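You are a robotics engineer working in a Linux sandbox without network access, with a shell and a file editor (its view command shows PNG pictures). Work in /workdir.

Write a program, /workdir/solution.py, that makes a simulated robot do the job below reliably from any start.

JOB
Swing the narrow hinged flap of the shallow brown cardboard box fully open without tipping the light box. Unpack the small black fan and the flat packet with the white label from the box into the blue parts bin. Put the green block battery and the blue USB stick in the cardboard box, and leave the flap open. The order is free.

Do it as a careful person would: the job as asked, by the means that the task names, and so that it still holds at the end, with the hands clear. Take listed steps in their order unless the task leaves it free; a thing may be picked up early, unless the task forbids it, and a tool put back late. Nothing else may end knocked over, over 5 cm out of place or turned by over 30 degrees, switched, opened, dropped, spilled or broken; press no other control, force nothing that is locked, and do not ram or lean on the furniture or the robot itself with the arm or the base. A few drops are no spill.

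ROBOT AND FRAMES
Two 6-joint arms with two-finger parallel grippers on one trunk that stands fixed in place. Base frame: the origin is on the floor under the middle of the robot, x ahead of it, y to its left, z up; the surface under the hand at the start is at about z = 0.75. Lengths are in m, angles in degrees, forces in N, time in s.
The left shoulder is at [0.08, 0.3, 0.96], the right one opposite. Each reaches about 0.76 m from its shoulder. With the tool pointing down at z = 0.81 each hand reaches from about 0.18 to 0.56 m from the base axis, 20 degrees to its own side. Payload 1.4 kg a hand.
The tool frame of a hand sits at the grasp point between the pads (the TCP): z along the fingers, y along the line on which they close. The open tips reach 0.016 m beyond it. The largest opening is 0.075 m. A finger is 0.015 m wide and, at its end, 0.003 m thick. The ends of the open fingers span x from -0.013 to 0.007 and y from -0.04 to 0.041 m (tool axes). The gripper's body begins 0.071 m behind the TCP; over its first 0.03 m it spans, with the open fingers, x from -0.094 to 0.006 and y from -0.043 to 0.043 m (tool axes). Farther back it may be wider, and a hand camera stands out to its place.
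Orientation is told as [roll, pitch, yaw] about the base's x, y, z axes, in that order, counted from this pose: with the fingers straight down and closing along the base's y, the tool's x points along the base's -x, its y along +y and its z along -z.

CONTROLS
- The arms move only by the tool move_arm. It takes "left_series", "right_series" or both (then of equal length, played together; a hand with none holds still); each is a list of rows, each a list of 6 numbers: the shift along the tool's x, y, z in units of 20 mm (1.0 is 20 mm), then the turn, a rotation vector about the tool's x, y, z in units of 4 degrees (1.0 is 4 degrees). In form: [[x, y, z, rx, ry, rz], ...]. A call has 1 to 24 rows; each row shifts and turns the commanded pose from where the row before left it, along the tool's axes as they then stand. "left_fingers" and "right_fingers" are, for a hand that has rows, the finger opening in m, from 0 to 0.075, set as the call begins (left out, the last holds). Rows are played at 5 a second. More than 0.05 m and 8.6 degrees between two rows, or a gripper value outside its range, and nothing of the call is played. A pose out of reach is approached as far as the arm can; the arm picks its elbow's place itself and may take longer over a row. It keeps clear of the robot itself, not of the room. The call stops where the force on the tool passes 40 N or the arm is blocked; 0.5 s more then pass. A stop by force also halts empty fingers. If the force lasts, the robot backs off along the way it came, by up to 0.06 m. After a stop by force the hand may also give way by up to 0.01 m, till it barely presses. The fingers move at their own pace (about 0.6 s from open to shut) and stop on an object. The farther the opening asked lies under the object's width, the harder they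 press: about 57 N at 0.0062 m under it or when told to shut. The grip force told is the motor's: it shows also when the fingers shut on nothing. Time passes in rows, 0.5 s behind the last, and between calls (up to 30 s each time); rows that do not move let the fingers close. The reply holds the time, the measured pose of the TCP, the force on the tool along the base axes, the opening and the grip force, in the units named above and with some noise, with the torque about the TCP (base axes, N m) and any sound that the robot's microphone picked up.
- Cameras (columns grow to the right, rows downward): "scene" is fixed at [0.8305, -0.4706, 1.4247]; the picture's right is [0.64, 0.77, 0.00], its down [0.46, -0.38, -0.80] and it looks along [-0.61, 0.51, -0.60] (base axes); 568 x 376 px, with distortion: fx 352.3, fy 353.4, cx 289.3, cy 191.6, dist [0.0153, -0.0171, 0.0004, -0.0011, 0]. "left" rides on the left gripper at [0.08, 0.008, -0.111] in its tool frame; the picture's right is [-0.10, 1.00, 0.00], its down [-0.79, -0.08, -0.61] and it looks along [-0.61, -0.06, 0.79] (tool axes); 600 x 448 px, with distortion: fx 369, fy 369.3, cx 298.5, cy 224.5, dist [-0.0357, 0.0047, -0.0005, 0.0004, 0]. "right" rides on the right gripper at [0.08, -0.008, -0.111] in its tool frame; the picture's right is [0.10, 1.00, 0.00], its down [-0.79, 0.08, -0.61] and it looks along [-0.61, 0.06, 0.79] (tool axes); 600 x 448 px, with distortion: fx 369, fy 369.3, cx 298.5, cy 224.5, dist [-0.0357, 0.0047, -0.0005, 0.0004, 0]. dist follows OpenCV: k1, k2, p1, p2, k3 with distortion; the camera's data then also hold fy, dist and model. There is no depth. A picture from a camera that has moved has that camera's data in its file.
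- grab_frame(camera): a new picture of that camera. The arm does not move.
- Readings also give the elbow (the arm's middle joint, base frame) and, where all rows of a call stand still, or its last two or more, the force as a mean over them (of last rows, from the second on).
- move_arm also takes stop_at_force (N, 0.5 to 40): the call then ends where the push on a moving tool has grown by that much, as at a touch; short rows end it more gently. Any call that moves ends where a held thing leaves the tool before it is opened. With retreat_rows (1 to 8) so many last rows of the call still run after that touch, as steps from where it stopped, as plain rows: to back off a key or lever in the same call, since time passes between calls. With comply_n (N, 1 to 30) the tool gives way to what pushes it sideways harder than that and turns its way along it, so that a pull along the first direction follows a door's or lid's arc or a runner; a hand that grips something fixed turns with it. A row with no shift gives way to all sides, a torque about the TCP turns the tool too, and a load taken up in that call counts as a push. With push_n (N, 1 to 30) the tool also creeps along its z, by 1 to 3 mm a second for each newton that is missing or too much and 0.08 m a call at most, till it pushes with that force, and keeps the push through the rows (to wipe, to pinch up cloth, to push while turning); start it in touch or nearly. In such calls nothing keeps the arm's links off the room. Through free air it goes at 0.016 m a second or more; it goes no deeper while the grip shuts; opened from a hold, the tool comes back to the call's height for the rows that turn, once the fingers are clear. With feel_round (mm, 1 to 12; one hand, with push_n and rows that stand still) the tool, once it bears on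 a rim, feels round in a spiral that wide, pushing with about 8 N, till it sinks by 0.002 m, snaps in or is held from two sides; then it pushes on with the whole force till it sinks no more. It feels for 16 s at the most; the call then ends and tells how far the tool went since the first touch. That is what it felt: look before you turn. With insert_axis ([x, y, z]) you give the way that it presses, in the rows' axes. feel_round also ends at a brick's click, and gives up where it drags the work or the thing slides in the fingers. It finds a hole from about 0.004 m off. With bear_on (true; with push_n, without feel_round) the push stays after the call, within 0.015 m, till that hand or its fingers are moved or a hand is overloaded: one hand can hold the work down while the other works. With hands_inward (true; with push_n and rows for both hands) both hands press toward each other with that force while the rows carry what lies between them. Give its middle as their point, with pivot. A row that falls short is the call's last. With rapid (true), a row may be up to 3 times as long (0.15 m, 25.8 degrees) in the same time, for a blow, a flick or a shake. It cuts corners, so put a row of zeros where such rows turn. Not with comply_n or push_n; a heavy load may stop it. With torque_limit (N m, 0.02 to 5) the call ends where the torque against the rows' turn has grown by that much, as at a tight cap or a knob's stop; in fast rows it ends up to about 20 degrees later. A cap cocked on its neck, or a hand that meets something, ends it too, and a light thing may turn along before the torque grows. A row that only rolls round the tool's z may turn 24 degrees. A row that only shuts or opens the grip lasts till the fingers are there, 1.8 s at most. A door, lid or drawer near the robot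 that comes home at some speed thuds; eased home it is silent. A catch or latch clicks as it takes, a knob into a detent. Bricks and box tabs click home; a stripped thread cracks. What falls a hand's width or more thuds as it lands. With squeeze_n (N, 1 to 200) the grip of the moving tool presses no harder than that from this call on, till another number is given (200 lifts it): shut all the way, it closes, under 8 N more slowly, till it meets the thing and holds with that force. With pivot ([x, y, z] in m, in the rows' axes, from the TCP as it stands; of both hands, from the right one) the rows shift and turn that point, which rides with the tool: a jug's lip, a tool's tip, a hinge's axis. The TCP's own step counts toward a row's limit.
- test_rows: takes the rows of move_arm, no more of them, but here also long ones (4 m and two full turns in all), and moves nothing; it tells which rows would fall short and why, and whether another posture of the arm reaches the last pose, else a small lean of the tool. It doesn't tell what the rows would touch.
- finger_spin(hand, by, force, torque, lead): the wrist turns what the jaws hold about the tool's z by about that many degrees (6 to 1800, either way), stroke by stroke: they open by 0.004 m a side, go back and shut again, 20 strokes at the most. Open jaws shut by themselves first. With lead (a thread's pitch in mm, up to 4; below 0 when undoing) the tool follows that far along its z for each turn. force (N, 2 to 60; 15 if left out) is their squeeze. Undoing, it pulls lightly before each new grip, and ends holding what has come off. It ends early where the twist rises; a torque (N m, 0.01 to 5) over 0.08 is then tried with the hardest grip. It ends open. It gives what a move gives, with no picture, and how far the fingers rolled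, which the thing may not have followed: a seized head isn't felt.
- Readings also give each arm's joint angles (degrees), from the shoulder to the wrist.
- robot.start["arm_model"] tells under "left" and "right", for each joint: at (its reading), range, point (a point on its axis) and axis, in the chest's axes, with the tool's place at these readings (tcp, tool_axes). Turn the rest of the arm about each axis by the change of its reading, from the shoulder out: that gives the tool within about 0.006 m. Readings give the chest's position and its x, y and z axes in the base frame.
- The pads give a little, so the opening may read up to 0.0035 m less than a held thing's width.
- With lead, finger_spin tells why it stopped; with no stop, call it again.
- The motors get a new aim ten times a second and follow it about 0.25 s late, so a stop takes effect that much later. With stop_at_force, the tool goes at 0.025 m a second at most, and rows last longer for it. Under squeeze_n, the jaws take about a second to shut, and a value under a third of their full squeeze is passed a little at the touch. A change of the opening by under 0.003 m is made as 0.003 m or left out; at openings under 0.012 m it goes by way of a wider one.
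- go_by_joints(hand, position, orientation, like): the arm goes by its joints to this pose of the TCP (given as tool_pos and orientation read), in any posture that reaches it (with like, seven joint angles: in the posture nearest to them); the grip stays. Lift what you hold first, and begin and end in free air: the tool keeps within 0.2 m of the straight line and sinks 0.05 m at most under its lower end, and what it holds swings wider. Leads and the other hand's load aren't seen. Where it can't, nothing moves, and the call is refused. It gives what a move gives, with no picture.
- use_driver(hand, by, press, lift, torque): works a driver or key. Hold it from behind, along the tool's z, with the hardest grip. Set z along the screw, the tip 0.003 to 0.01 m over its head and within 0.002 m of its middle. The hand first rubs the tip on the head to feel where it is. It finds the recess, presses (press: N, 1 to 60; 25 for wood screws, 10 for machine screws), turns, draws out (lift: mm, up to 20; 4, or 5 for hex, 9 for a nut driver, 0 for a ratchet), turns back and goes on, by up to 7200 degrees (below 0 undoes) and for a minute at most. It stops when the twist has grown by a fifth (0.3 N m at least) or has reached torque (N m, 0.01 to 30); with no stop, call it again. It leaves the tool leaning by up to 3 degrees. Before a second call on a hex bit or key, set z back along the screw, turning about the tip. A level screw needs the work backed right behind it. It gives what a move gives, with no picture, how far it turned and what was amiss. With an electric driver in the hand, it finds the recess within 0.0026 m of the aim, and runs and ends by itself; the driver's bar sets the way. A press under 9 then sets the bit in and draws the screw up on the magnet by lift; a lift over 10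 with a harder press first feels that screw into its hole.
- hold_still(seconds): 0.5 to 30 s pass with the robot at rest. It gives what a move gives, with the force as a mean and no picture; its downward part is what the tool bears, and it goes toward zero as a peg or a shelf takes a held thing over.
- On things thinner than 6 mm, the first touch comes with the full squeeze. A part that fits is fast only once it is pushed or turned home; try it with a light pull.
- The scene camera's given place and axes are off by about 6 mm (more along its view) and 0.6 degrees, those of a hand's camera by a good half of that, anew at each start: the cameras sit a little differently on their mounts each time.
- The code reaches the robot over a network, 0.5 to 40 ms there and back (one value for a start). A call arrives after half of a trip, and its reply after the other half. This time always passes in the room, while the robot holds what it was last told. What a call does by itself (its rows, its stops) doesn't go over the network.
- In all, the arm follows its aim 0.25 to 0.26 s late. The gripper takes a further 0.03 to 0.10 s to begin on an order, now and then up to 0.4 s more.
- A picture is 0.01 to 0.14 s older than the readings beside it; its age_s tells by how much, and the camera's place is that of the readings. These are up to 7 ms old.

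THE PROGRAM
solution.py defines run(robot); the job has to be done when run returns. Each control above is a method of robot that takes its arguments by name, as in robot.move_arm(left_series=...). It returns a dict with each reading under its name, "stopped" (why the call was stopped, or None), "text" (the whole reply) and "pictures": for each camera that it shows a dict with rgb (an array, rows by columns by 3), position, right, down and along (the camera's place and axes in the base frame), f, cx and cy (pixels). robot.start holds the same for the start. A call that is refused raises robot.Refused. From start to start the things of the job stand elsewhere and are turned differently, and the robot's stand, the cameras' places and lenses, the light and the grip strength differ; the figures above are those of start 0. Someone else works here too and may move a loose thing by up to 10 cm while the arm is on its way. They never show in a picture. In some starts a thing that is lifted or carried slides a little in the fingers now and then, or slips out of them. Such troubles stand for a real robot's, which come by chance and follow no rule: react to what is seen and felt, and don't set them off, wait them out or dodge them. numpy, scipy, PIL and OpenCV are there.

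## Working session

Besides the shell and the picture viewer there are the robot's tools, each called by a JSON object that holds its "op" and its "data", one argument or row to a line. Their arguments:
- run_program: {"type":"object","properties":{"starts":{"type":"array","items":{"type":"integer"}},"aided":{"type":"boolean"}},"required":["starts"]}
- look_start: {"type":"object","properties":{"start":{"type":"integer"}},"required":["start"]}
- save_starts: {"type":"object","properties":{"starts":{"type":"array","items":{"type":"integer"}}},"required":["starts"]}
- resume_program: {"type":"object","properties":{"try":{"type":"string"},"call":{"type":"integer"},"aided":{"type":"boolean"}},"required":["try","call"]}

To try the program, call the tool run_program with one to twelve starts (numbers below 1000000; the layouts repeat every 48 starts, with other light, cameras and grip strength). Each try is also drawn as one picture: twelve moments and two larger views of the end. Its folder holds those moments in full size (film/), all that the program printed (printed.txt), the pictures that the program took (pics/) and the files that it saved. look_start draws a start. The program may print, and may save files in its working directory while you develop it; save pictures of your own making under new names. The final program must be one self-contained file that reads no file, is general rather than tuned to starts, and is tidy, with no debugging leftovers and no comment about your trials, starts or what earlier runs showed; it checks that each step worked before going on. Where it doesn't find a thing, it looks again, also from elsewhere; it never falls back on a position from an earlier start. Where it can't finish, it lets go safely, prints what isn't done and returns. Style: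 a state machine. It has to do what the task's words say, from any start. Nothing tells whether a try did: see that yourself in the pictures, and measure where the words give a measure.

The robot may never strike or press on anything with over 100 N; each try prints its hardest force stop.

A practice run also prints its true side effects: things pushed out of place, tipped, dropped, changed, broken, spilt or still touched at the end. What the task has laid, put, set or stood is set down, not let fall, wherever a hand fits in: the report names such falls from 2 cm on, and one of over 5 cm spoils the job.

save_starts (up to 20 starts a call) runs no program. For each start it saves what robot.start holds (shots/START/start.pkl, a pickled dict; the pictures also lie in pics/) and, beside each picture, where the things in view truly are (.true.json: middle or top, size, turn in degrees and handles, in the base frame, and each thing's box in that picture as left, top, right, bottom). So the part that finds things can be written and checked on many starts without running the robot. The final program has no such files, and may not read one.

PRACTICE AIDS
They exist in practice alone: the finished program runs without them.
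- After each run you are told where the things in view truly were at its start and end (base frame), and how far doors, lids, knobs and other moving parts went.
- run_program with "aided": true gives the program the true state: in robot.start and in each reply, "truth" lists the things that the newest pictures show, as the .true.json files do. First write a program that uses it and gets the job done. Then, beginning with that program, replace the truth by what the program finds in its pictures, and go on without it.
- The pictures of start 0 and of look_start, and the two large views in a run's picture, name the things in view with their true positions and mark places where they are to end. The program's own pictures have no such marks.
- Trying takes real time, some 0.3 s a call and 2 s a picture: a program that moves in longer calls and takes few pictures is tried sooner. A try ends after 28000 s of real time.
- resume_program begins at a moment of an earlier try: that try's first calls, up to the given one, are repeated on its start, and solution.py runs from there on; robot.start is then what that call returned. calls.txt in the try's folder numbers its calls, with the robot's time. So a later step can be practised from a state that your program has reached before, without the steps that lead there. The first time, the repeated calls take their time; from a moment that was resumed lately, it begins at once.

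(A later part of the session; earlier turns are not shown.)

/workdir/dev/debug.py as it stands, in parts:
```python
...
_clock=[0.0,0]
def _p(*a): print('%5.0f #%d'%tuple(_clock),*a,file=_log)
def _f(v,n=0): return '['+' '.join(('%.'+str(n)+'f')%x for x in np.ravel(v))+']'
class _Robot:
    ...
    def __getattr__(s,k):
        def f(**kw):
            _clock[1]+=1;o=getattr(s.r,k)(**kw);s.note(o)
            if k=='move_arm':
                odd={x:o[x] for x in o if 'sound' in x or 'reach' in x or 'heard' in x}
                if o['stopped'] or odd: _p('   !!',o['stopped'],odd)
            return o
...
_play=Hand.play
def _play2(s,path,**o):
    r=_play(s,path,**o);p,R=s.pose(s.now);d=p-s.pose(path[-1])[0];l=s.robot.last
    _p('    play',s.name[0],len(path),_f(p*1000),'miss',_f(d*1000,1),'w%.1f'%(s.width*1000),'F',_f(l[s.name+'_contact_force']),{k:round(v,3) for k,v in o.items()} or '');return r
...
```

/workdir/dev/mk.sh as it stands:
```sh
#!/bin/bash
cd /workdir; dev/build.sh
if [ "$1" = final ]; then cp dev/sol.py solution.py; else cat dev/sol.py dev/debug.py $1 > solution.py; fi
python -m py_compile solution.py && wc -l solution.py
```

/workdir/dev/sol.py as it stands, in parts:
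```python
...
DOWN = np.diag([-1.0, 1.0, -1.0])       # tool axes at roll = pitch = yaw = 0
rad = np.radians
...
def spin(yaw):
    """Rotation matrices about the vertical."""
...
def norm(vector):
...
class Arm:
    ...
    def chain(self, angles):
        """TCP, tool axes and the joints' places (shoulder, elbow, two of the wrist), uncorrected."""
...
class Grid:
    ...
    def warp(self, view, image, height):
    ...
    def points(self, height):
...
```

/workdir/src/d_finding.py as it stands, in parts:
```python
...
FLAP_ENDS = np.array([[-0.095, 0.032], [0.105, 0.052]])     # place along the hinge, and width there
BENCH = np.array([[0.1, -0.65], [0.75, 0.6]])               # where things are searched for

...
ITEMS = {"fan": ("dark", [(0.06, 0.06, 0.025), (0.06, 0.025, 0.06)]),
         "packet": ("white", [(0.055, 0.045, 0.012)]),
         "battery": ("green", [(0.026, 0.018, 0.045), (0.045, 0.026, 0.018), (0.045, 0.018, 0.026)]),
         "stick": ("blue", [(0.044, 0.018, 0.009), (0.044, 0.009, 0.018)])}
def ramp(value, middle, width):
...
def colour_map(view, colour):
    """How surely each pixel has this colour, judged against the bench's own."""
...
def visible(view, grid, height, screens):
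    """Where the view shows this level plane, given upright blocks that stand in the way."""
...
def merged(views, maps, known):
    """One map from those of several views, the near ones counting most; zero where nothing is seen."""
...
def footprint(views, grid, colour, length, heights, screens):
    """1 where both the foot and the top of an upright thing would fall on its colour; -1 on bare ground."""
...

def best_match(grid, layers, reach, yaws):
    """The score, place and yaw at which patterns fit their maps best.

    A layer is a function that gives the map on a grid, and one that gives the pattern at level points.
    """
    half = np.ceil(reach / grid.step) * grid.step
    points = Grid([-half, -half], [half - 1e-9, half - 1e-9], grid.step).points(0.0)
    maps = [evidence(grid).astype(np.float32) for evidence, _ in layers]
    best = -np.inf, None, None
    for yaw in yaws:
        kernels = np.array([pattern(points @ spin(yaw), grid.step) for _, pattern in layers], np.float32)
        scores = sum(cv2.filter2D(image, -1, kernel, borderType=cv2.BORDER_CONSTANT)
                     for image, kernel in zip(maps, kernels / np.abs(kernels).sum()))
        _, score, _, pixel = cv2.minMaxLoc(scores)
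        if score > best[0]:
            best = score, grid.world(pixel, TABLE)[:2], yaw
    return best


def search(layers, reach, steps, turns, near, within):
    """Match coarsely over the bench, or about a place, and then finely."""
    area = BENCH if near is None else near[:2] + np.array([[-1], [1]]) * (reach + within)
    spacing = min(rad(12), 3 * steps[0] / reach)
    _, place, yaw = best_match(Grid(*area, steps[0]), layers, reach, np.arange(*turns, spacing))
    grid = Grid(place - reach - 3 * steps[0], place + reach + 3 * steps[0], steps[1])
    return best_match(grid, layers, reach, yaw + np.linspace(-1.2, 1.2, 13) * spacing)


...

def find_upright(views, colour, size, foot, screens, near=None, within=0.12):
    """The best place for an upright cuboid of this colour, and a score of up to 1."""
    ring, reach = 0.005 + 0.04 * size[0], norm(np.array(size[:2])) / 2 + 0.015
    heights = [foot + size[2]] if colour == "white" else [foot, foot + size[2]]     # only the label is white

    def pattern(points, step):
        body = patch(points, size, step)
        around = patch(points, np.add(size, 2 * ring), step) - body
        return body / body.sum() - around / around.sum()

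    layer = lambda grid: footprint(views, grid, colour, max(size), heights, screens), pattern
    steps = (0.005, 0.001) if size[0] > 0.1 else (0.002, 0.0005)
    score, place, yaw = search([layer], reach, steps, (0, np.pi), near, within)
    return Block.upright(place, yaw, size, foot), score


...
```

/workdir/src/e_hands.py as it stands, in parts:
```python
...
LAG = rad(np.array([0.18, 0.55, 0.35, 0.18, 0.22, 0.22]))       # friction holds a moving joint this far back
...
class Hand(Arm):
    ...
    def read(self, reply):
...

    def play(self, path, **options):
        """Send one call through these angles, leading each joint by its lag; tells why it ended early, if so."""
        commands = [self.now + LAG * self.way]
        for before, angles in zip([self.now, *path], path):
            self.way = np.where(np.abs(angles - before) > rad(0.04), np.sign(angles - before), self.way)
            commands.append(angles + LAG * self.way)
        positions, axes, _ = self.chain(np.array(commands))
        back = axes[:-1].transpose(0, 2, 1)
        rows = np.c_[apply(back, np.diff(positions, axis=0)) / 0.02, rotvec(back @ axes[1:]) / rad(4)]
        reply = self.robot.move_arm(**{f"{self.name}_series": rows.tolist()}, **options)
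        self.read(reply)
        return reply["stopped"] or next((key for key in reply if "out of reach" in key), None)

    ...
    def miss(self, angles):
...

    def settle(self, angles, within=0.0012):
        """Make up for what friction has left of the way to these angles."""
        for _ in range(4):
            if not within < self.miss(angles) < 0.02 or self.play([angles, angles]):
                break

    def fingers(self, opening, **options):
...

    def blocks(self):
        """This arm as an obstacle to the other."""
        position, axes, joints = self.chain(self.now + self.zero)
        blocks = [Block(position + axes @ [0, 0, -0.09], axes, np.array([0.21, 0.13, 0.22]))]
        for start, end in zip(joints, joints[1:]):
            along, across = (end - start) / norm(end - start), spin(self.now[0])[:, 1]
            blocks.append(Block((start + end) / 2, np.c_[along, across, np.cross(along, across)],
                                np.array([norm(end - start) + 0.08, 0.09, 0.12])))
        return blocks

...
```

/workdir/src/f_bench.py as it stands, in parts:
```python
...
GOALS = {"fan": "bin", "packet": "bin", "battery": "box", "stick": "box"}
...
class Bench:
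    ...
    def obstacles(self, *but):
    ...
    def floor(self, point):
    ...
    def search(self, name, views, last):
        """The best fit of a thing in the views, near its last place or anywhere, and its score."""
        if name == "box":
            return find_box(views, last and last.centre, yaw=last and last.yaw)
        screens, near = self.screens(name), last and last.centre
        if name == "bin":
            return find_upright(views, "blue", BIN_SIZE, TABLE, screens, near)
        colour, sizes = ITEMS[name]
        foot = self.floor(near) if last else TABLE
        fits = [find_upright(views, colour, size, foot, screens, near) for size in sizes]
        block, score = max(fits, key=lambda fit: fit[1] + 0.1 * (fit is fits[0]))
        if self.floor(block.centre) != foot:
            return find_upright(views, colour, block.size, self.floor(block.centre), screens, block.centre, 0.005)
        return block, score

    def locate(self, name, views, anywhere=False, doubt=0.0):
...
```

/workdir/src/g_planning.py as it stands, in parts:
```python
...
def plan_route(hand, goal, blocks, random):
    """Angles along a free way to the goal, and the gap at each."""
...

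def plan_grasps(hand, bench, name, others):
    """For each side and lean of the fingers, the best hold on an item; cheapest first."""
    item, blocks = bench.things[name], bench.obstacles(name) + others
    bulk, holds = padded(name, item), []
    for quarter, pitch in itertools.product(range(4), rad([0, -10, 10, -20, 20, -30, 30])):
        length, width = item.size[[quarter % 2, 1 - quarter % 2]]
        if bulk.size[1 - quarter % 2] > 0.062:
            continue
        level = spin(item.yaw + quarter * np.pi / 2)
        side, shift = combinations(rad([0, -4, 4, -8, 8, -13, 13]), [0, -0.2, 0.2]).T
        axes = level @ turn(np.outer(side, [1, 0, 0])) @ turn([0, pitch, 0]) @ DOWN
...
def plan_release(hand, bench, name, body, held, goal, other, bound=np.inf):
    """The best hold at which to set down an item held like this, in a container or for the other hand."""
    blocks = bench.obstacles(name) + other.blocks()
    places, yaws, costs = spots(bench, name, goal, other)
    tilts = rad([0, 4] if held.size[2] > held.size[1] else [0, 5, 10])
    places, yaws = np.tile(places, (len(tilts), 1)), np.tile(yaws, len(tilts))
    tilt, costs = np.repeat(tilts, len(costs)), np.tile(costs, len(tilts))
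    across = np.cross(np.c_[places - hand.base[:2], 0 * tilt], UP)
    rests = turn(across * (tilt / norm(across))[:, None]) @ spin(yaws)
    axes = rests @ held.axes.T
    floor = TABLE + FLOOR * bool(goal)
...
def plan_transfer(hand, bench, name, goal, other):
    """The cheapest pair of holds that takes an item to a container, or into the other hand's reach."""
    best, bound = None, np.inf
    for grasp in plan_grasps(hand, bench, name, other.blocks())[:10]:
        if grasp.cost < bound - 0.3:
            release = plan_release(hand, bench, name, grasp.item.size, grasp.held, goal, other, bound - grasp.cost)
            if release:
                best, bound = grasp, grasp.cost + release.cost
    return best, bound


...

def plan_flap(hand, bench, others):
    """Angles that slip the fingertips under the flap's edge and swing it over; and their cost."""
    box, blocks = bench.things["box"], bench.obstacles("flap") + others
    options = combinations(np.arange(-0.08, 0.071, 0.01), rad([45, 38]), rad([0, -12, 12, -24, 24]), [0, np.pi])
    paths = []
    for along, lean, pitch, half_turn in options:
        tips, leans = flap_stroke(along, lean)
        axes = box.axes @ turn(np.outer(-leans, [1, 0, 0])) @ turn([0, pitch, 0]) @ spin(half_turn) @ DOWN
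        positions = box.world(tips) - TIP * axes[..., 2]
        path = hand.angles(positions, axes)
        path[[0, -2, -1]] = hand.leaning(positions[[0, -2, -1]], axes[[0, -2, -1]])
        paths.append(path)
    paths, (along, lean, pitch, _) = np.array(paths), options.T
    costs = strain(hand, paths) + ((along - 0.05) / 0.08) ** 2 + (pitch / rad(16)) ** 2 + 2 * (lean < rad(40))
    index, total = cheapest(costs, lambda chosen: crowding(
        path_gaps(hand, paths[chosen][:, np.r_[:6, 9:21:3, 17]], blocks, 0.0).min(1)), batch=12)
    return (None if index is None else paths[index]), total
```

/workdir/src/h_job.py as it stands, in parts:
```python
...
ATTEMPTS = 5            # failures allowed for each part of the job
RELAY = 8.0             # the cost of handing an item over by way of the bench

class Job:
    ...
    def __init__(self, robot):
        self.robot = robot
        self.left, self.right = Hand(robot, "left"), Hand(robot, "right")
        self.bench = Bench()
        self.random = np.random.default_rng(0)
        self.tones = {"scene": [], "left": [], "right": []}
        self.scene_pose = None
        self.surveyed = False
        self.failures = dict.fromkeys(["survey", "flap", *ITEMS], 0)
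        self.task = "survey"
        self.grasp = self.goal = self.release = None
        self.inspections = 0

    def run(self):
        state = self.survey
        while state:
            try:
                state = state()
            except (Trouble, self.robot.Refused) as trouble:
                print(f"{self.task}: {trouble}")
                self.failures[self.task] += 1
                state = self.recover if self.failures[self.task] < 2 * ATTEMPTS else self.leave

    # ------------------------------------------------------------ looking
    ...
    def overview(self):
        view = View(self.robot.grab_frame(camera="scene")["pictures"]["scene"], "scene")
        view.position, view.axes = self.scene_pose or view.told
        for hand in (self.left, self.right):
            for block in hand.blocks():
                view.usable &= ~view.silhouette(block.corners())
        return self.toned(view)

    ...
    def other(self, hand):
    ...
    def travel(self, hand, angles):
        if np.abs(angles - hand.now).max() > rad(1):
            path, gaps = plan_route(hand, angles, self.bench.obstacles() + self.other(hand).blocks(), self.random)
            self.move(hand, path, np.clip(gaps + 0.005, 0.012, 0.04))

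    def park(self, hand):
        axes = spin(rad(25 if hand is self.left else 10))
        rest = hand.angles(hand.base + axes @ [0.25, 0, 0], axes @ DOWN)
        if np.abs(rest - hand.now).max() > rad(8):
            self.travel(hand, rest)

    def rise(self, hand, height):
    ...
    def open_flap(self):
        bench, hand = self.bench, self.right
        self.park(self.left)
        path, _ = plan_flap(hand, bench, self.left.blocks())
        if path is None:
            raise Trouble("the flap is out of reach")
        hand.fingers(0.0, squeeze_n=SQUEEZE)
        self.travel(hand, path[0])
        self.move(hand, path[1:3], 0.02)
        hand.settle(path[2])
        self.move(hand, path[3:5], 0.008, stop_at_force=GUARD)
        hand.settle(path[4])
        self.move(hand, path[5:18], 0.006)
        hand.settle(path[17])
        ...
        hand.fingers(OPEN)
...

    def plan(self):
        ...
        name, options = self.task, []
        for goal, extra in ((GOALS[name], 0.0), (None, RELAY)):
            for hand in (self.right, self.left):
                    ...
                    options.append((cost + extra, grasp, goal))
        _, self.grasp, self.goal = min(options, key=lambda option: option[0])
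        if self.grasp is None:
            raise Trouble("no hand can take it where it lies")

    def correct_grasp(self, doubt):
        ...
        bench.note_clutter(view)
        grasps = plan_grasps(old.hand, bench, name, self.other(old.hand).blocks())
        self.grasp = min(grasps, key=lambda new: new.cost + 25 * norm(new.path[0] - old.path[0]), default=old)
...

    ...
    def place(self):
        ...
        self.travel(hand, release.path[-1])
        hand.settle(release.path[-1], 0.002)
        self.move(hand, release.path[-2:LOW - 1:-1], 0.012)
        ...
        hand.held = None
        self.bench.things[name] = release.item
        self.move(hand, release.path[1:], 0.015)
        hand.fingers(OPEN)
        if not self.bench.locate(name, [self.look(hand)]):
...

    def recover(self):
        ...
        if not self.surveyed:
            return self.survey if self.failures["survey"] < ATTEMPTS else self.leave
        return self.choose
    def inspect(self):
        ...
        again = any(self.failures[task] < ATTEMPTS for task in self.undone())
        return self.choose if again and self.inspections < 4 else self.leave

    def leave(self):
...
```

```bash
cd /workdir; sed -n 58,200p runs/011_start1/log.txt | cut -c1-170
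```

```text
  116 #42     play r 2 [306 -254 961] miss [-1.2 -0.4 -0.3] w0.0 F [1 1 0] {'right_fingers': 0.0, 'squeeze_n': 30}
  118 #43     play r 10 [508 -143 880] miss [-0.9 2.5 3.8] w0.0 F [-4 -3 -1] 
  120 #44     play r 7 [511 -178 798] miss [1.0 0.2 1.9] w0.0 F [4 2 0] 
  121 #45     play r 2 [509 -179 795] miss [-1.1 -0.9 -1.5] w0.0 F [-1 -1 1] 
  122 #46     play r 2 [511 -179 797] miss [0.4 -0.3 0.2] w0.0 F [-6 -3 0] 
  125 #47     play r 8 [510 -201 773] miss [-1.6 0.5 -5.7] w0.0 F [5 3 -2] {'stop_at_force': 15}
  126 #48     play r 2 [510 -201 778] miss [-1.1 -0.1 -0.2] w0.0 F [-0 -0 -2] 
  127 #49     play r 7 [513 -203 804] miss [1.7 0.8 0.5] w0.0 F [3 2 -3] 
  127 #50     view 17 scene
  127 #50 FLAP 0 tip [52 34 13] now 172.0 [0.465, -0.175, 0.765] 0
  129 #51     play r 6 [511 -216 819] miss [-1.4 -0.1 -1.1] w0.0 F [5 5 -2] 
  129 #52     view 18 scene
  129 #52 FLAP 2 tip [48 21 27] now 148.1 [0.465, -0.175, 0.765] 0
  131 #53     play r 6 [514 -235 828] miss [0.6 -0.6 1.4] w0.0 F [6 3 -2] 
  131 #54     view 19 scene
  131 #54 FLAP 4 tip [51 1 37] now 114.8 [0.465, -0.175, 0.765] 0
  133 #55     play r 6 [514 -255 823] miss [0.2 0.9 -0.2] w0.0 F [1 0 -0] 
  133 #56     view 20 scene
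  133 #56 FLAP 6 tip [50 -17 31] now 83.3 [0.465, -0.175, 0.765] 0
  135 #57     play r 6 [515 -272 811] miss [0.1 -0.3 0.9] w0.0 F [6 2 -1] 
  135 #58     view 21 scene
  135 #58 FLAP 8 tip [50 -32 18] now 51.7 [0.465, -0.175, 0.765] 0
  136 #59     play r 6 [515 -277 795] miss [-0.1 0.2 2.6] w0.0 F [2 -0 -1] 
  136 #60     view 22 scene
  136 #60 FLAP 10 tip [50 -35 1] now 22.1 [0.465, -0.175, 0.765] 0
  138 #61     play r 4 [516 -276 784] miss [0.2 -0.5 1.0] w0.0 F [-4 0 2] 
  138 #62     view 23 scene
  138 #62 FLAP 12 tip [50 -33 -10] now 2.2 [0.465, -0.175, 0.765] 0
  140 #63     play r 9 [514 -245 887] miss [0.1 -0.2 -6.3] w0.0 F [-1 -1 -2] 
  142 #64     play r 2 [516 -244 892] miss [2.4 0.8 4.9] w74.9 F [7 1 1] {'right_fingers': 0.075}
  146 #65     play r 20 [462 -184 956] miss [-1.0 -0.2 -1.6] w74.9 F [5 1 1] 
  146 #66     view 24 right
  146 #66   see box [24] 0.60 [462 -172 765] yaw 3 [210 155 30] err [-3 3 0] moved [-1 -2]
  146 #66   see fan [24] 0.67 [456 -212 766] yaw 4 [60 60 25] err [-1 6 0] moved [2 -19]
  146 #66   see packet [24] 0.95 [463 -150 760] yaw 0 [55 45 12] err [-2 5 0] moved [-1 -2]
  146 #66 APPROACH fan
  146 #66 PLAN fan
  146 #66   plan right -> None cost 1.0 lean 0 roll -77 open 75 cpu 3.0
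  152 #67     play r 2 [462 -184 956] miss [-0.1 -0.1 0.1] w74.9 F [5 0 1] {'right_fingers': 0.075}
  156 #68     play r 19 [420 -202 916] miss [-0.0 -0.1 2.0] w74.9 F [3 -0 1] 
  160 #69     play r 19 [455 -214 885] miss [-0.7 -0.7 -0.2] w74.9 F [2 0 -2] 
  160 #70     view 25 scene
  160 #70   see box [25] 0.27 [464 -169 765] yaw 1 [210 155 30] err [-1 6 0] moved [2 3]
  160 #70   see bin [25] 0.69 [348 269 812] yaw 166 [235 148 125] err [-6 10 0] moved [-1 5]
  160 #70   see battery [25] 0.45 [389 24 772] yaw 58 [26 18 45] err [-5 6 -2] moved [-2 1]
  160 #70   see stick [25] 0.52 [446 4 754] yaw 85 [44 18 9] err [-4 -2 0] moved [-1 -2]
  160 #70   see packet [25] 0.26 [472 -150 760] yaw 90 [55 45 12] err [7 5 0] moved [9 -0]
  160 #71     view 26 right
  160 #71   see fan [26] 0.67 [456 -206 766] yaw 4 [60 60 25] err [-1 12 0] moved [0 6]
  166 #72     play r 6 [457 -206 817] miss [0.5 1.5 1.8] w74.9 F [-1 0 2] {'right_fingers': 0.075}
  167 #73     play r 2 [456 -207 814] miss [-0.5 0.2 -1.3] w74.9 F [-1 -1 1] 
  168 #74     play r 2 [456 -208 815] miss [-0.5 -0.8 -0.4] w74.9 F [-1 -0 -2] 
  168 #75     view 27 right
  168 #75   see fan [27] 0.64 [456 -205 766] yaw 2 [60 60 25] err [-1 13 0] moved [0 2]
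  168 #75 PICK fan
  170 #76     play r 2 [458 -205 815] miss [1.6 0.1 0.1] w74.9 F [-4 -1 1] 
  171 #77     play r 2 [455 -206 815] miss [-1.0 -0.2 0.2] w74.9 F [-5 -2 1] 
  173 #78     play r 5 [457 -205 787] miss [0.2 1.1 0.1] w74.9 F [0 -0 1] {'stop_at_force': 15}
  175 #79     play r 3 [456 -206 775] miss [-0.5 -0.4 -0.2] w74.9 F [-2 -0 1] {'stop_at_force': 15}
  176 #80     play r 2 [456 -206 775] miss [-0.1 -0.3 -0.1] w59.5 F [-0 -0 2] {'right_fingers': 0.0, 'squeeze_n': 30}
  179 #81     play r 11 [456 -205 881] miss [-0.6 0.8 -4.3] w59.5 F [-0 -0 -2] 
  179 #81 CARRY fan
  182 #82     play r 13 [321 78 882] miss [-0.1 -1.1 1.1] w59.5 F [-3 -6 -2] 
  182 #83     view 28 scene
  182 #83   see box [28] 0.64 [463 -171 765] yaw 3 [210 155 30] err [-2 4 0] moved [1 1]
  182 #83   see bin [28] 0.56 [350 272 812] yaw 164 [235 148 125] err [-4 13 0] moved [1 8]
  182 #83   see battery [28] 0.72 [390 24 772] yaw 58 [26 18 45] err [-4 6 -2] moved [-1 1]
  182 #83   see stick [28] 0.60 [446 5 754] yaw 85 [44 18 9] err [-4 -1 0] moved [-1 -1]
  182 #83   see packet [28] 0.82 [465 -150 760] yaw 0 [55 45 12] err [-0 5 0] moved [2 -0]
  182 #84     view 29 right
  182 #84   release cost 1.3 [320 80 762]
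  182 #84 PLACE fan
  187 #85     play r 9 [323 80 813] miss [1.3 1.1 2.1] w59.5 F [0 1 1] 
  188 #86     play r 2 [320 76 806] miss [-1.1 -2.8 -4.6] w59.5 F [2 0 -2] 
  189 #87     play r 2 [323 81 815] miss [1.3 2.2 4.3] w59.5 F [-0 -2 -2] 
  190 #88     play r 2 [322 80 810] miss [0.4 0.8 -1.0] w59.5 F [1 1 -0] 
  191 #89     play r 2 [321 78 810] miss [-0.1 -0.9 -0.7] w59.5 F [-1 -1 -1] 
  193 #90     play r 4 [322 79 783] miss [0.1 -0.4 0.6] w59.5 F [2 2 0] {'stop_at_force': 15}
  194 #91     play r 3 [321 79 774] miss [-0.5 0.3 3.0] w59.5 F [-1 -2 2] {'stop_at_force': 15}
  195 #92     play r 2 [324 81 774] miss [2.1 1.4 2.9] w59.5 F [-2 -3 3] 
  196 #93     play r 2 [322 81 774] miss [0.5 2.0 2.8] w59.5 F [0 -1 4] 
  197 #94     play r 2 [323 80 774] miss [1.9 1.3 2.8] w59.5 F [-4 -5 4] 
  198 #95     play r 2 [322 81 773] miss [0.6 2.3 2.2] w59.5 F [-2 -3 6] 
  199 #96     play r 2 [321 79 768] miss [-1.0 -2.1 -4.7] w71.5 F [0 -1 4] {'right_fingers': 0.071}
  202 #97     play r 11 [321 75 868] miss [-0.5 -4.3 -12.3] w71.5 F [2 1 -2] 
  203 #98     play r 2 [321 75 871] miss [0.3 0.4 2.3] w74.9 F [-1 -1 -1] {'right_fingers': 0.075}
  203 #99     view 30 right
  203 #99   see fan [30] 0.93 [326 74 762] yaw 60 [60 60 25] err [-5 5 0] moved [6 -6]
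  203 #99 APPROACH fan
  203 #99 PLAN fan
  203 #99   plan right -> None cost 1.0 lean 0 roll -92 open 75 cpu 4.7
  209 #100     play r 2 [321 76 872] miss [0.2 0.5 0.8] w74.9 F [1 2 -1] {'right_fingers': 0.075}
  210 #101     play r 2 [325 74 880] miss [-1.9 1.0 -0.8] w74.9 F [3 5 0] 
  210 #102     view 31 scene
  210 #102   see box [31] 0.64 [463 -171 765] yaw 3 [210 155 30] err [-2 4 0] moved [1 1]
  210 #102   see bin [31] 0.57 [350 272 812] yaw 164 [235 148 125] err [-4 13 0] moved [1 8]
  210 #102   see battery [31] 0.73 [390 24 772] yaw 56 [26 18 45] err [-4 6 -2] moved [-1 1]
  210 #102   see stick [31] 0.60 [446 5 754] yaw 85 [44 18 9] err [-4 -1 0] moved [-1 -1]
  210 #102   see packet [31] 0.82 [465 -150 760] yaw 0 [55 45 12] err [-0 5 0] moved [2 -0]
  210 #103     view 32 right
  210 #103   see fan [32] 0.92 [327 73 762] yaw 60 [60 60 25] err [-4 4 0] moved [1 -0]
  216 #104     play r 6 [329 73 816] miss [1.3 0.6 4.6] w74.9 F [-1 -0 2] {'right_fingers': 0.075}
  216 #105     play r 2 [327 70 807] miss [-1.0 -2.7 -3.7] w74.9 F [-2 -2 2] 
  218 #106     play r 2 [328 74 811] miss [0.1 1.4 0.3] w74.9 F [4 5 -3] 
  218 #107     play r 2 [327 71 811] miss [-0.3 -2.2 0.0] w74.9 F [1 2 -1] 
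  219 #108     play r 2 [329 75 816] miss [1.5 2.7 4.7] w74.9 F [-2 -5 -0] 
  219 #109     view 33 right
  219 #109   see fan [33] 0.93 [325 74 762] yaw 60 [60 60 25] err [-6 5 0] moved [-2 1]
  219 #109 PICK fan
  222 #110     play r 2 [325 73 808] miss [-0.5 -1.0 -3.3] w74.9 F [0 0 1] 
  222 #111     play r 2 [327 75 815] miss [1.1 1.5 3.6] w74.9 F [-2 -3 -1] 
  224 #112     play r 2 [325 72 807] miss [-0.9 -1.8 -4.2] w74.9 F [3 4 -1] 
  224 #113     play r 2 [325 73 811] miss [-0.5 -0.9 0.0] w74.9 F [-2 -4 -1] 
  227 #114     play r 5 [326 77 784] miss [-0.3 2.7 1.1] w74.9 F [-0 0 1] {'stop_at_force': 15}
  228 #115     play r 2 [327 75 784] miss [1.1 1.3 0.6] w74.9 F [1 2 -0] 
  229 #116     play r 2 [324 72 781] miss [-1.4 -1.9 -2.1] w74.9 F [-0 0 -0] 
  230 #117     play r 2 [327 73 784] miss [1.7 -1.4 0.9] w74.9 F [3 5 -2] 
  230 #118     play r 2 [325 75 781] miss [-1.1 1.1 -2.0] w74.9 F [-2 -3 1] 
  232 #119     play r 3 [326 72 772] miss [0.2 -2.2 0.8] w74.9 F [-2 -3 2] {'stop_at_force': 15}
  233 #120     play r 2 [326 77 772] miss [-0.3 2.7 0.9] w74.9 F [2 2 -1] 
  234 #121     play r 2 [326 73 769] miss [0.4 -1.1 -1.6] w74.9 F [-0 0 -1] 
  234 #122     play r 2 [325 73 770] miss [-0.5 -0.5 -0.5] w74.9 F [0 0 -2] 
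  236 #123     play r 2 [326 75 773] miss [0.7 1.3 2.6] w59.5 F [-1 -2 0] {'right_fingers': 0.0, 'squeeze_n': 30}
  239 #124     play r 11 [325 72 875] miss [-0.9 -2.0 -5.8] w59.5 F [1 1 -2] 
  239 #124 CARRY fan
  240 #125     play r 2 [322 79 887] miss [1.7 -0.2 4.4] w59.5 F [-3 -6 -1] 
  240 #126     view 34 scene
  240 #126   see box [34] 0.64 [463 -171 765] yaw 3 [210 155 30] err [-2 4 0] moved [1 1]
  240 #126   see bin [34] 0.56 [350 272 812] yaw 164 [235 148 125] err [-4 13 0] moved [1 8]
  240 #126   see battery [34] 0.73 [390 24 772] yaw 58 [26 18 45] err [-4 6 -2] moved [-1 1]
  240 #126   see stick [34] 0.60 [446 5 754] yaw 85 [44 18 9] err [-4 -1 0] moved [-1 -0]
  240 #126   see packet [34] 0.82 [465 -150 760] yaw 0 [55 45 12] err [-0 5 0] moved [2 -0]
  240 #127     view 35 right
  240 #127   release cost 1.3 [320 80 762]
  240 #127 PLACE fan
  244 #128     play r 2 [320 80 883] miss [-0.3 0.6 0.2] w59.5 F [-0 -2 1] 
  246 #129     play r 9 [320 81 813] miss [-0.6 1.2 0.3] w59.5 F [0 -0 1] 
  247 #130     play r 2 [320 77 810] miss [-0.7 -3.0 -2.6] w59.5 F [-2 -4 -1] 
  248 #131     play r 2 [321 83 815] miss [0.7 3.7 2.1] w59.5 F [-2 -3 -3] 
  249 #132     play r 2 [320 76 810] miss [-1.0 -3.9 -2.8] w59.5 F [-2 -5 -2] 
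  250 #133     play r 2 [321 83 814] miss [0.5 3.4 1.3] w59.5 F [1 -0 -2] 
  252 #134     play r 5 [321 78 788] miss [-0.2 -1.7 2.5] w59.5 F [-2 -3 1] {'stop_at_force': 15}
  253 #135     play r 2 [320 82 785] miss [-0.6 2.0 -0.0] w59.5 F [-5 -8 0] 
```

```bash
cd /workdir && ls runs/011_start1/pics | sed -n 40,80p | tr '\n' ' '; cat dev/mont.py; cat dev/plantest.py
```

```text
052_scene.png 063_scene.json 063_scene.png 065_scene.json 065_scene.png 067_scene.json 067_scene.png 069_scene.json 069_scene.png 071_scene.json 071_scene.png 073_scene.json 073_scene.png 075_scene.json 075_scene.png 080_right.json 080_right.png 085_scene.json 085_scene.png 086_right.json 086_right.png 090_right.json 090_right.png 1002_right.json 1002_right.png 1004_scene.json 1004_scene.png 1005_right.json 1005_right.png 1008_right.json 1008_right.png 100_scene.json 100_scene.png 1014_scene.json 1014_scene.png 1015_right.json 1015_right.png 101_right.json 101_right.png 1034_right.json 1034_right.png import sys,cv2,numpy as np
def mont(files,out,cols,scale=1.0,labels=None):
    ims=[cv2.imread(f) if isinstance(f,str) else f for f in files]
    h=max(i.shape[0] for i in ims);w=max(i.shape[1] for i in ims)
    rows=(len(ims)+cols-1)//cols
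    M=np.zeros((rows*h,cols*w,3),np.uint8)
    for k,i in enumerate(ims):
        i=i.copy()
        l=labels[k] if labels else (files[k][-40:] if isinstance(files[k],str) else '')
        cv2.putText(i,str(l),(3,14),0,0.5,(0,255,255),1)
        M[k//cols*h:k//cols*h+i.shape[0],k%cols*w:k%cols*w+i.shape[1]]=i
    if scale!=1: M=cv2.resize(M,None,fx=scale,fy=scale,interpolation=cv2.INTER_AREA if scale<1 else cv2.INTER_CUBIC)
    cv2.imwrite(out,M)
if __name__=='__main__':
    mont(sys.argv[4:],sys.argv[1],int(sys.argv[2]),float(sys.argv[3]))
import sys,types
sys.path.insert(0,'/workdir/dev')
from findtest import *
def setup(s,seed=None):
    st,T=start(s);robot=types.SimpleNamespace(start=st)
    H={h:Hand(robot,h) for h in('left','right')}
    if seed is not None:
        r=np.random.default_rng(seed)
        for h in H.values(): h.zero=r.normal(size=6)*rad([1,0.7,0.7,1.5,1.5,3])
    B=Bench();t=T['open mailer box'];box=B.things['box']=Block.upright(t['centre'],rad(t['yaw']+90),BOX_SIZE);B.mark_backdrop()
    t=T['blue parts bin'];B.things['bin']=Block.upright(t['centre'],rad(t['yaw']+90),BIN_SIZE)
    for k in ITEMS:
        t=T[NAMES[k]];B.things[k]=Block.upright(t['centre'],rad(t['yaw']),ITEMS[k][1][0],t['foot_top_z'][0])
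    P=B.grid.points(TABLE);L=box.local(P);L=L@spin(rad(-2))
    bare=(L[...,0]>-0.21)
    for c,sz,yw in(((0.075,0.206),(0.135,0.032),100),((0.07,0.42),(0.204,0.034),94),((0.2,0.3),(0.2,0.6),0)):
        bare&=~Block.upright(c,rad(yw),(*sz,1)).covers(L)
    B.bare=np.float32(2*bare-1)
    return st,H,B
def rest(h): return h.angles(h.base*[1,1,0]+spin(rad(25 if h.name=='left' else 10))@[0.25,0,0.96],spin(rad(25 if h.name=='left' else 10))@DOWN)
def desc(hold):
    p,R=hold.hand.pose(hold.path[0]);return 'c%.1f lean%.0f roll%.0f'%(hold.cost,np.degrees(np.arccos(-R[2,2])),np.degrees(hold.path[0][5]))
if __name__=='__main__':
  for s in map(int,sys.argv[1:]):
    st,H,B=setup(s,s);rnd=np.random.default_rng(0);o=[];t0=time.time()
    for h in H.values():
        try:
            g0=h.gaps(h.now[None],B.obstacles(),OPEN)[0];p,g=plan_route(h,rest(h),B.obstacles(),rnd);o.append('%s %.0f>%.0f'%(h.name[0],g0*1000,g.min()*1000))
        except Trouble as e: o.append(str(e))
        h.now=rest(h)
    R,L=H['right'],H['left']
    p,c=plan_flap(R,B,L.blocks());o.append('flap %.1f x%.2f'%(c,B.things['box'].local(R.pose(p[4])[0])[0] if p is not None else 9));B.flap=FLAP_OPEN
    print(s,' '.join(o),'%.1fs'%(time.time()-t0))
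    for k in GOALS:
        o=[];t0=time.time()
        for leg in range(2):
            opts=[(plan_transfer(a,B,k,GOALS[k],b),a,b,GOALS[k]) for a,b in((R,L),(L,R))]
            o.append('direct %.1f %.1f'%(opts[0][0][1],opts[1][0][1]))
            if min(x[0][1] for x in opts)>12 and leg==0:
                rel=[(plan_transfer(a,B,k,None,b),a,b,None) for a,b in((R,L),(L,R))];opts+=[((x[0][0],x[0][1]+8),*x[1:]) for x in rel]
            (g,c),a,b,goal=min(opts,key=lambda x:x[0][1])
            if g is None: o.append('FAIL');break
            r=plan_release(a,B,k,g.item.size,g.held,goal,b);B.things[k]=r.item
            o.append('%s[%s]->%s[%s] %s;'%(a.name[0],desc(g),goal,desc(r),(B.things[goal].local(r.item.centre)[:2] if goal else r.item.centre[:2]).round(2)))
            if goal: break
        print('   ',k,' '.join(o),'%.1fs'%(time.time()-t0),flush=True)
```

```bash
cd /workdir && P=runs/011_start1/pics; python dev/mont.py v/a.png 3 1 $P/075_scene.png $P/080_right.png $P/086_right.png $P/090_right.png $P/100_scene.png $P/101_right.png; ls -la --time-style=full-iso $P/000_scene.png $P/052_scene.png $P/075_scene.png $P/101_right.png $P/1002_right.png | cut -c30-
```

```text
14 1970-01-01 00:00:00.000000000 +0000 runs/011_start1/pics/000_scene.png
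23 1970-01-01 00:00:00.000000000 +0000 runs/011_start1/pics/052_scene.png
34 1970-01-01 00:00:00.000000000 +0000 runs/011_start1/pics/075_scene.png
26 1970-01-01 00:00:00.000000000 +0000 runs/011_start1/pics/1002_right.png
38 1970-01-01 00:00:00.000000000 +0000 runs/011_start1/pics/101_right.png
```

View /workdir/v/a.png

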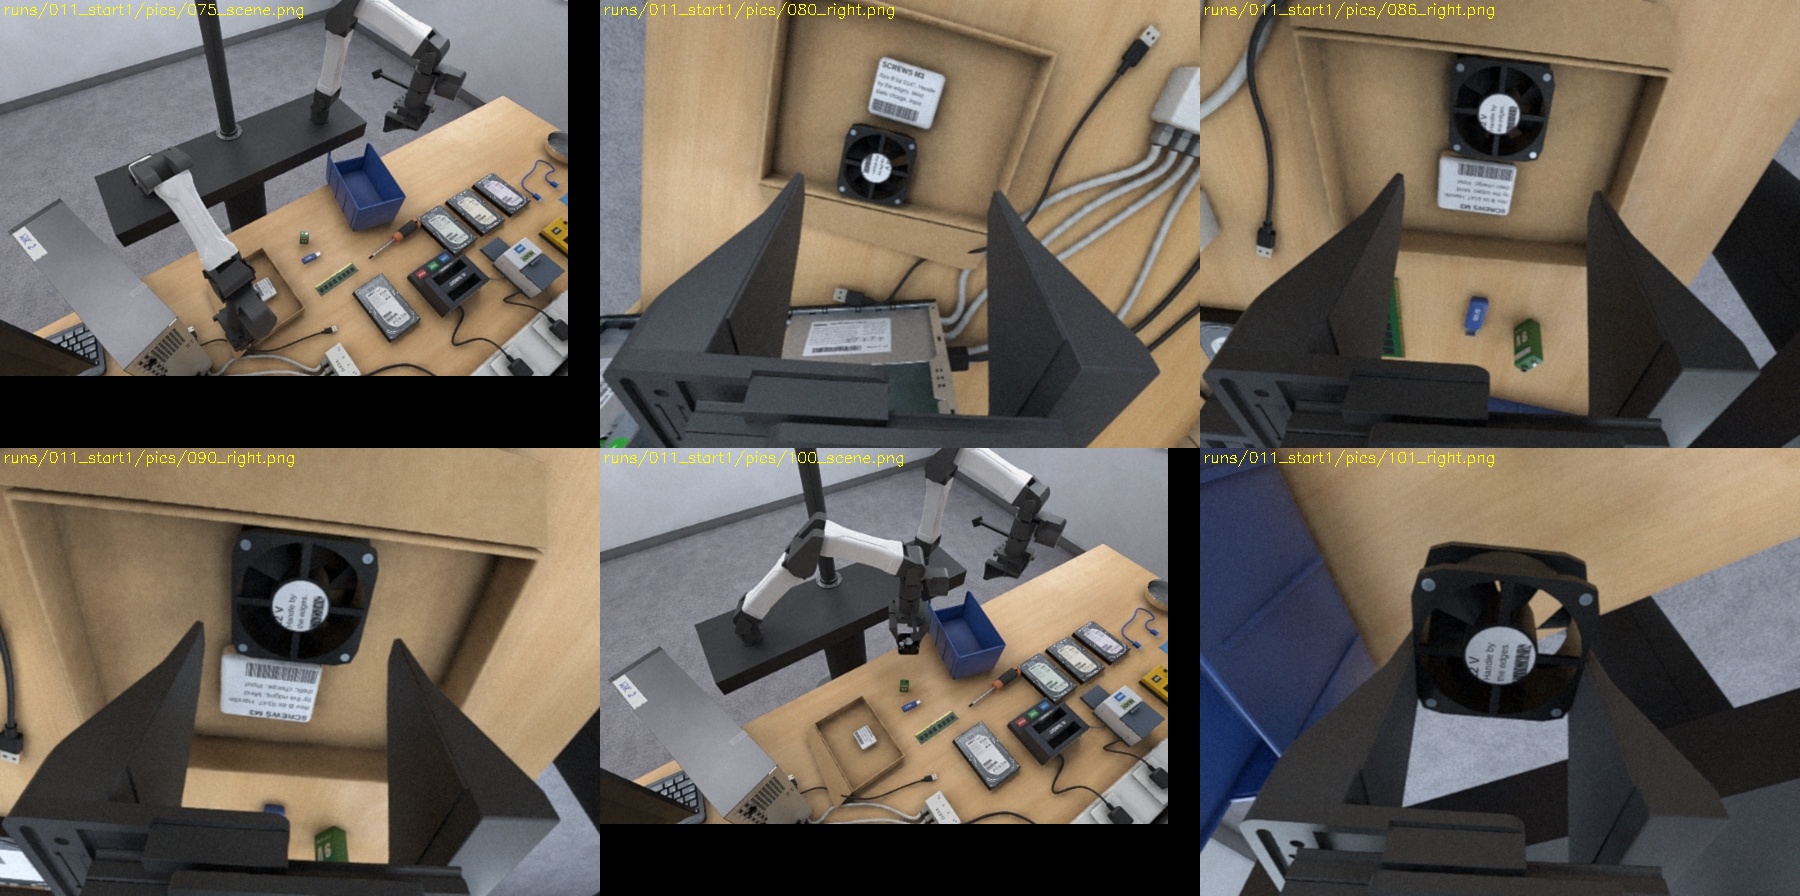

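```bash
cd /workdir && rm -rf runs/011_start1/pics/[0-9][0-9][0-9][0-9]_* runs/011_start1/pics/[3-9][0-9][0-9]_* 2>/dev/null; python - <<'E'
def sub(p,*pairs):
    s=open(p).read()
    for a,b in zip(pairs[::2],pairs[1::2]):
        assert s.count(a)==1,(p,s.count(a),a)
        s=s.replace(a,b)
    open(p,'w').write(s)
open('dev/ed.py','w').write('''def sub(p,*pairs):
    p='/workdir/'+p;s=open(p).read()
    for a,b in zip(pairs[::2],pairs[1::2]):
        assert s.count(a)==1,(p,s.count(a),a)
        s=s.replace(a,b)
    open(p,'w').write(s)
''')
sub('src/e_hands.py',
'''    def play(self, path, **options):
        """Send one call through these angles, leading each joint by its lag; tells why it ended early, if so."""
        commands = [self.now + LAG * self.way]
        for before, angles in zip([self.now, *path], path):
            self.way = np.where(np.abs(angles - before) > rad(0.04), np.sign(angles - before), self.way)
            commands.append(angles + LAG * self.way)
''','''    def play(self, path, lag=LAG, **options):
        """Send one call through these angles, leading each joint by its lag; tells why it ended early, if so."""
        commands = [self.now + lag * self.way]
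        for before, angles in zip([self.now, *path], path):
            self.way = np.where(np.abs(angles - before) > rad(0.04), np.sign(angles - before), self.way)
            commands.append(angles + lag * self.way)
''',
'''    def settle(self, angles, within=0.0012):
        """Make up for what friction has left of the way to these angles."""
        for _ in range(4):
            if not within < self.miss(angles) < 0.02 or self.play([angles, angles]):
                break
''','''    def settle(self, angles, within=0.002):
        """Make up for what friction has left of the way to these angles."""
        for _ in range(3):
            if not within < self.miss(angles) < 0.02 or self.play(np.linspace(self.now, angles, 4)[1:], 0.55 * LAG):
                break
''',
'''    def blocks(self):
        """This arm as an obstacle to the other."""
        position, axes, joints = self.chain(self.now + self.zero)
''','''    def rest(self):
        """The angles at which the hand waits, clear of the other."""
        axes = spin(rad(25 if self.name == "left" else 10))
        return self.angles(self.base + axes @ [0.25, 0, 0], axes @ DOWN)

    def blocks(self, angles):
        """The arm at these angles, as an obstacle to the other."""
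        position, axes, joints = self.chain(angles + self.zero)
''','spin(self.now[0])[:, 1]','spin(angles[0])[:, 1]')
sub('src/g_planning.py','bench.obstacles(name) + other.blocks()','bench.obstacles(name) + other.blocks(other.rest())',
'plan_grasps(hand, bench, name, other.blocks())','plan_grasps(hand, bench, name, other)',
'def plan_grasps(hand, bench, name, others):','def plan_grasps(hand, bench, name, other):',
'bench.things[name], bench.obstacles(name) + others','bench.things[name], bench.obstacles(name) + other.blocks(other.rest())',
'def plan_flap(hand, bench, others):','def plan_flap(hand, bench, other):',
'bench.obstacles("flap") + others','bench.obstacles("flap") + other.blocks(other.rest())')
sub('src/h_job.py','for block in hand.blocks():','for block in hand.blocks(hand.now):',
'''            path, gaps = plan_route(hand, angles, self.bench.obstacles() + self.other(hand).blocks(), self.random)
''','''            other = self.other(hand)
            path, gaps = plan_route(hand, angles, self.bench.obstacles() + other.blocks(other.now), self.random)
''',
'''        axes = spin(rad(25 if hand is self.left else 10))
        rest = hand.angles(hand.base + axes @ [0.25, 0, 0], axes @ DOWN)
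        if np.abs(rest - hand.now).max() > rad(8):
            self.travel(hand, rest)
''','''        if np.abs(hand.rest() - hand.now).max() > rad(8):
            self.travel(hand, hand.rest())
''','plan_flap(hand, bench, self.left.blocks())','plan_flap(hand, bench, self.left)',
'self.other(old.hand).blocks())','self.other(old.hand))',
'''        self.task = "survey"
''','''        self.relays = dict.fromkeys(ITEMS, 0)
        self.task = "survey"
''',
'''((GOALS[name], 0.0), (None, RELAY)):''','''((GOALS[name], 0.0), (None, RELAY * (1 + 2 * self.relays[name]))):''',
'''        _, self.grasp, self.goal = min(options, key=lambda option: option[0])
        if self.grasp is None:
''','''        _, self.grasp, self.goal = min(options, key=lambda option: option[0])
        if self.grasp is None or not self.goal and self.relays[name] >= 3:
''',
'''        self.bench.things[name] = release.item
''','''        self.bench.things[name] = release.item
        self.relays[name] += not self.goal
''',
'''        state = self.survey
        while state:
            try:
''','''        state = self.survey
        for _ in range(MOST_STATES):
            try:
''',
'''                state = self.recover if self.failures[self.task] < 2 * ATTEMPTS else self.leave
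''','''                state = self.recover if self.failures[self.task] < 2 * ATTEMPTS else None
            if state is None:
                break
        self.leave()
''',
'''RELAY = 8.0 ''','''MOST_STATES = 150       # the job ends after so many steps, whatever happens
RELAY = 8.0 ''',
'''self.failures["survey"] < ATTEMPTS else self.leave''','''self.failures["survey"] < ATTEMPTS else None''',
'''self.inspections < 4 else self.leave''','''self.inspections < 4 else None''',
'hand.settle(release.path[-1], 0.002)','hand.settle(release.path[-1], 0.003)')
sub('src/d_finding.py',
'''def best_match(grid, layers, reach, yaws):
    """The score, place and yaw at which patterns fit their maps best.
''','''def best_match(grid, layers, reach, yaws, near):
    """The score, place and yaw at which patterns fit their maps best; of like fits, the one near a place.
''',
'''    best = -np.inf, None, None
''','''    far = 0 if near is None else np.float32(0.04 * np.tanh(norm(grid.points(0.0)[..., :2] - near[:2]) / 0.02))
    best = -np.inf, None, None
''','cv2.minMaxLoc(scores)','cv2.minMaxLoc(scores - far)',
'np.arange(*turns, spacing))','np.arange(*turns, spacing), near)','np.linspace(-1.2, 1.2, 13) * spacing)','np.linspace(-1.2, 1.2, 13) * spacing, near)',
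'''def find_upright(views, colour, size, foot, screens, near=None, within=0.12):
''','''def hub_layer(views, height, screens):
    """The round white label amid the fan's dark blades."""
    def evidence(grid):
        maps = [grid.warp(view, colour_map(view, "white") - colour_map(view, "dark"), height) for view in views]
        return merged(views, maps, [visible(view, grid, height, screens) for view in views])

    def pattern(points, step):
        label, blades = (ramp(norm(points), radius, -step) for radius in (HUB, 1.5 * HUB))
        return label / label.sum() - (blades - label) / (blades - label).sum()

    return evidence, pattern


def find_upright(views, colour, size, foot, screens, near=None, within=0.12, hub=False):
''',
'''    layer = lambda grid: footprint(views, grid, colour, max(size), heights, screens), pattern
''','''    layers = [(lambda grid: footprint(views, grid, colour, max(size), heights, screens), pattern)]
    if hub:
        layers.append(hub_layer(views, heights[-1], screens))
''','search([layer], reach','search(layers, reach',
'''BENCH = np''','''HUB = 0.0118                            # radius of the fan's label
BENCH = np''')
sub('src/f_bench.py',
'''        fits = [find_upright(views, colour, size, foot, screens, near) for size in sizes]
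        block, score = max(fits, key=lambda fit: fit[1] + 0.1 * (fit is fits[0]))
        if self.floor(block.centre) != foot:
            return find_upright(views, colour, block.size, self.floor(block.centre), screens, block.centre, 0.005)
        return block, score
''','''        looks = [(sizes[0], True)] * (name == "fan") + [(size, False) for size in sizes]
        fits = [find_upright(views, colour, size, foot, screens, near, hub=hub) for size, hub in looks]
        best = int(np.argmax([score + 0.1 * (k == 0) for k, (_, score) in enumerate(fits)]))
        place, (size, hub) = fits[best][0].centre, looks[best]
        if self.floor(place) != foot:
            return find_upright(views, colour, size, self.floor(place), screens, place, 0.005, hub)
        return fits[best]
''')
sub('dev/debug.py',"def _p(*a): print('%5.0f #%d'%tuple(_clock),*a,file=_log)","_t0=_tm.time()\ndef _p(*a): print('%4.0f/%.0f #%d'%(_clock[0],_tm.time()-_t0,_clock[1]),*a,file=_log)",
"            _clock[1]+=1;","            if _clock[0]>1000 or _clock[1]>700: raise SystemExit('cut off')\n            _clock[1]+=1;",
"def _play2(s,path,**o):\n    r=_play(s,path,**o)","def _play2(s,path,*a,**o):\n    r=_play(s,path,*a,**o)")
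sub('dev/plantest.py','plan_flap(R,B,L.blocks())','plan_flap(R,B,L)')
E
dev/mk.sh
```

```text
1635 solution.py
```

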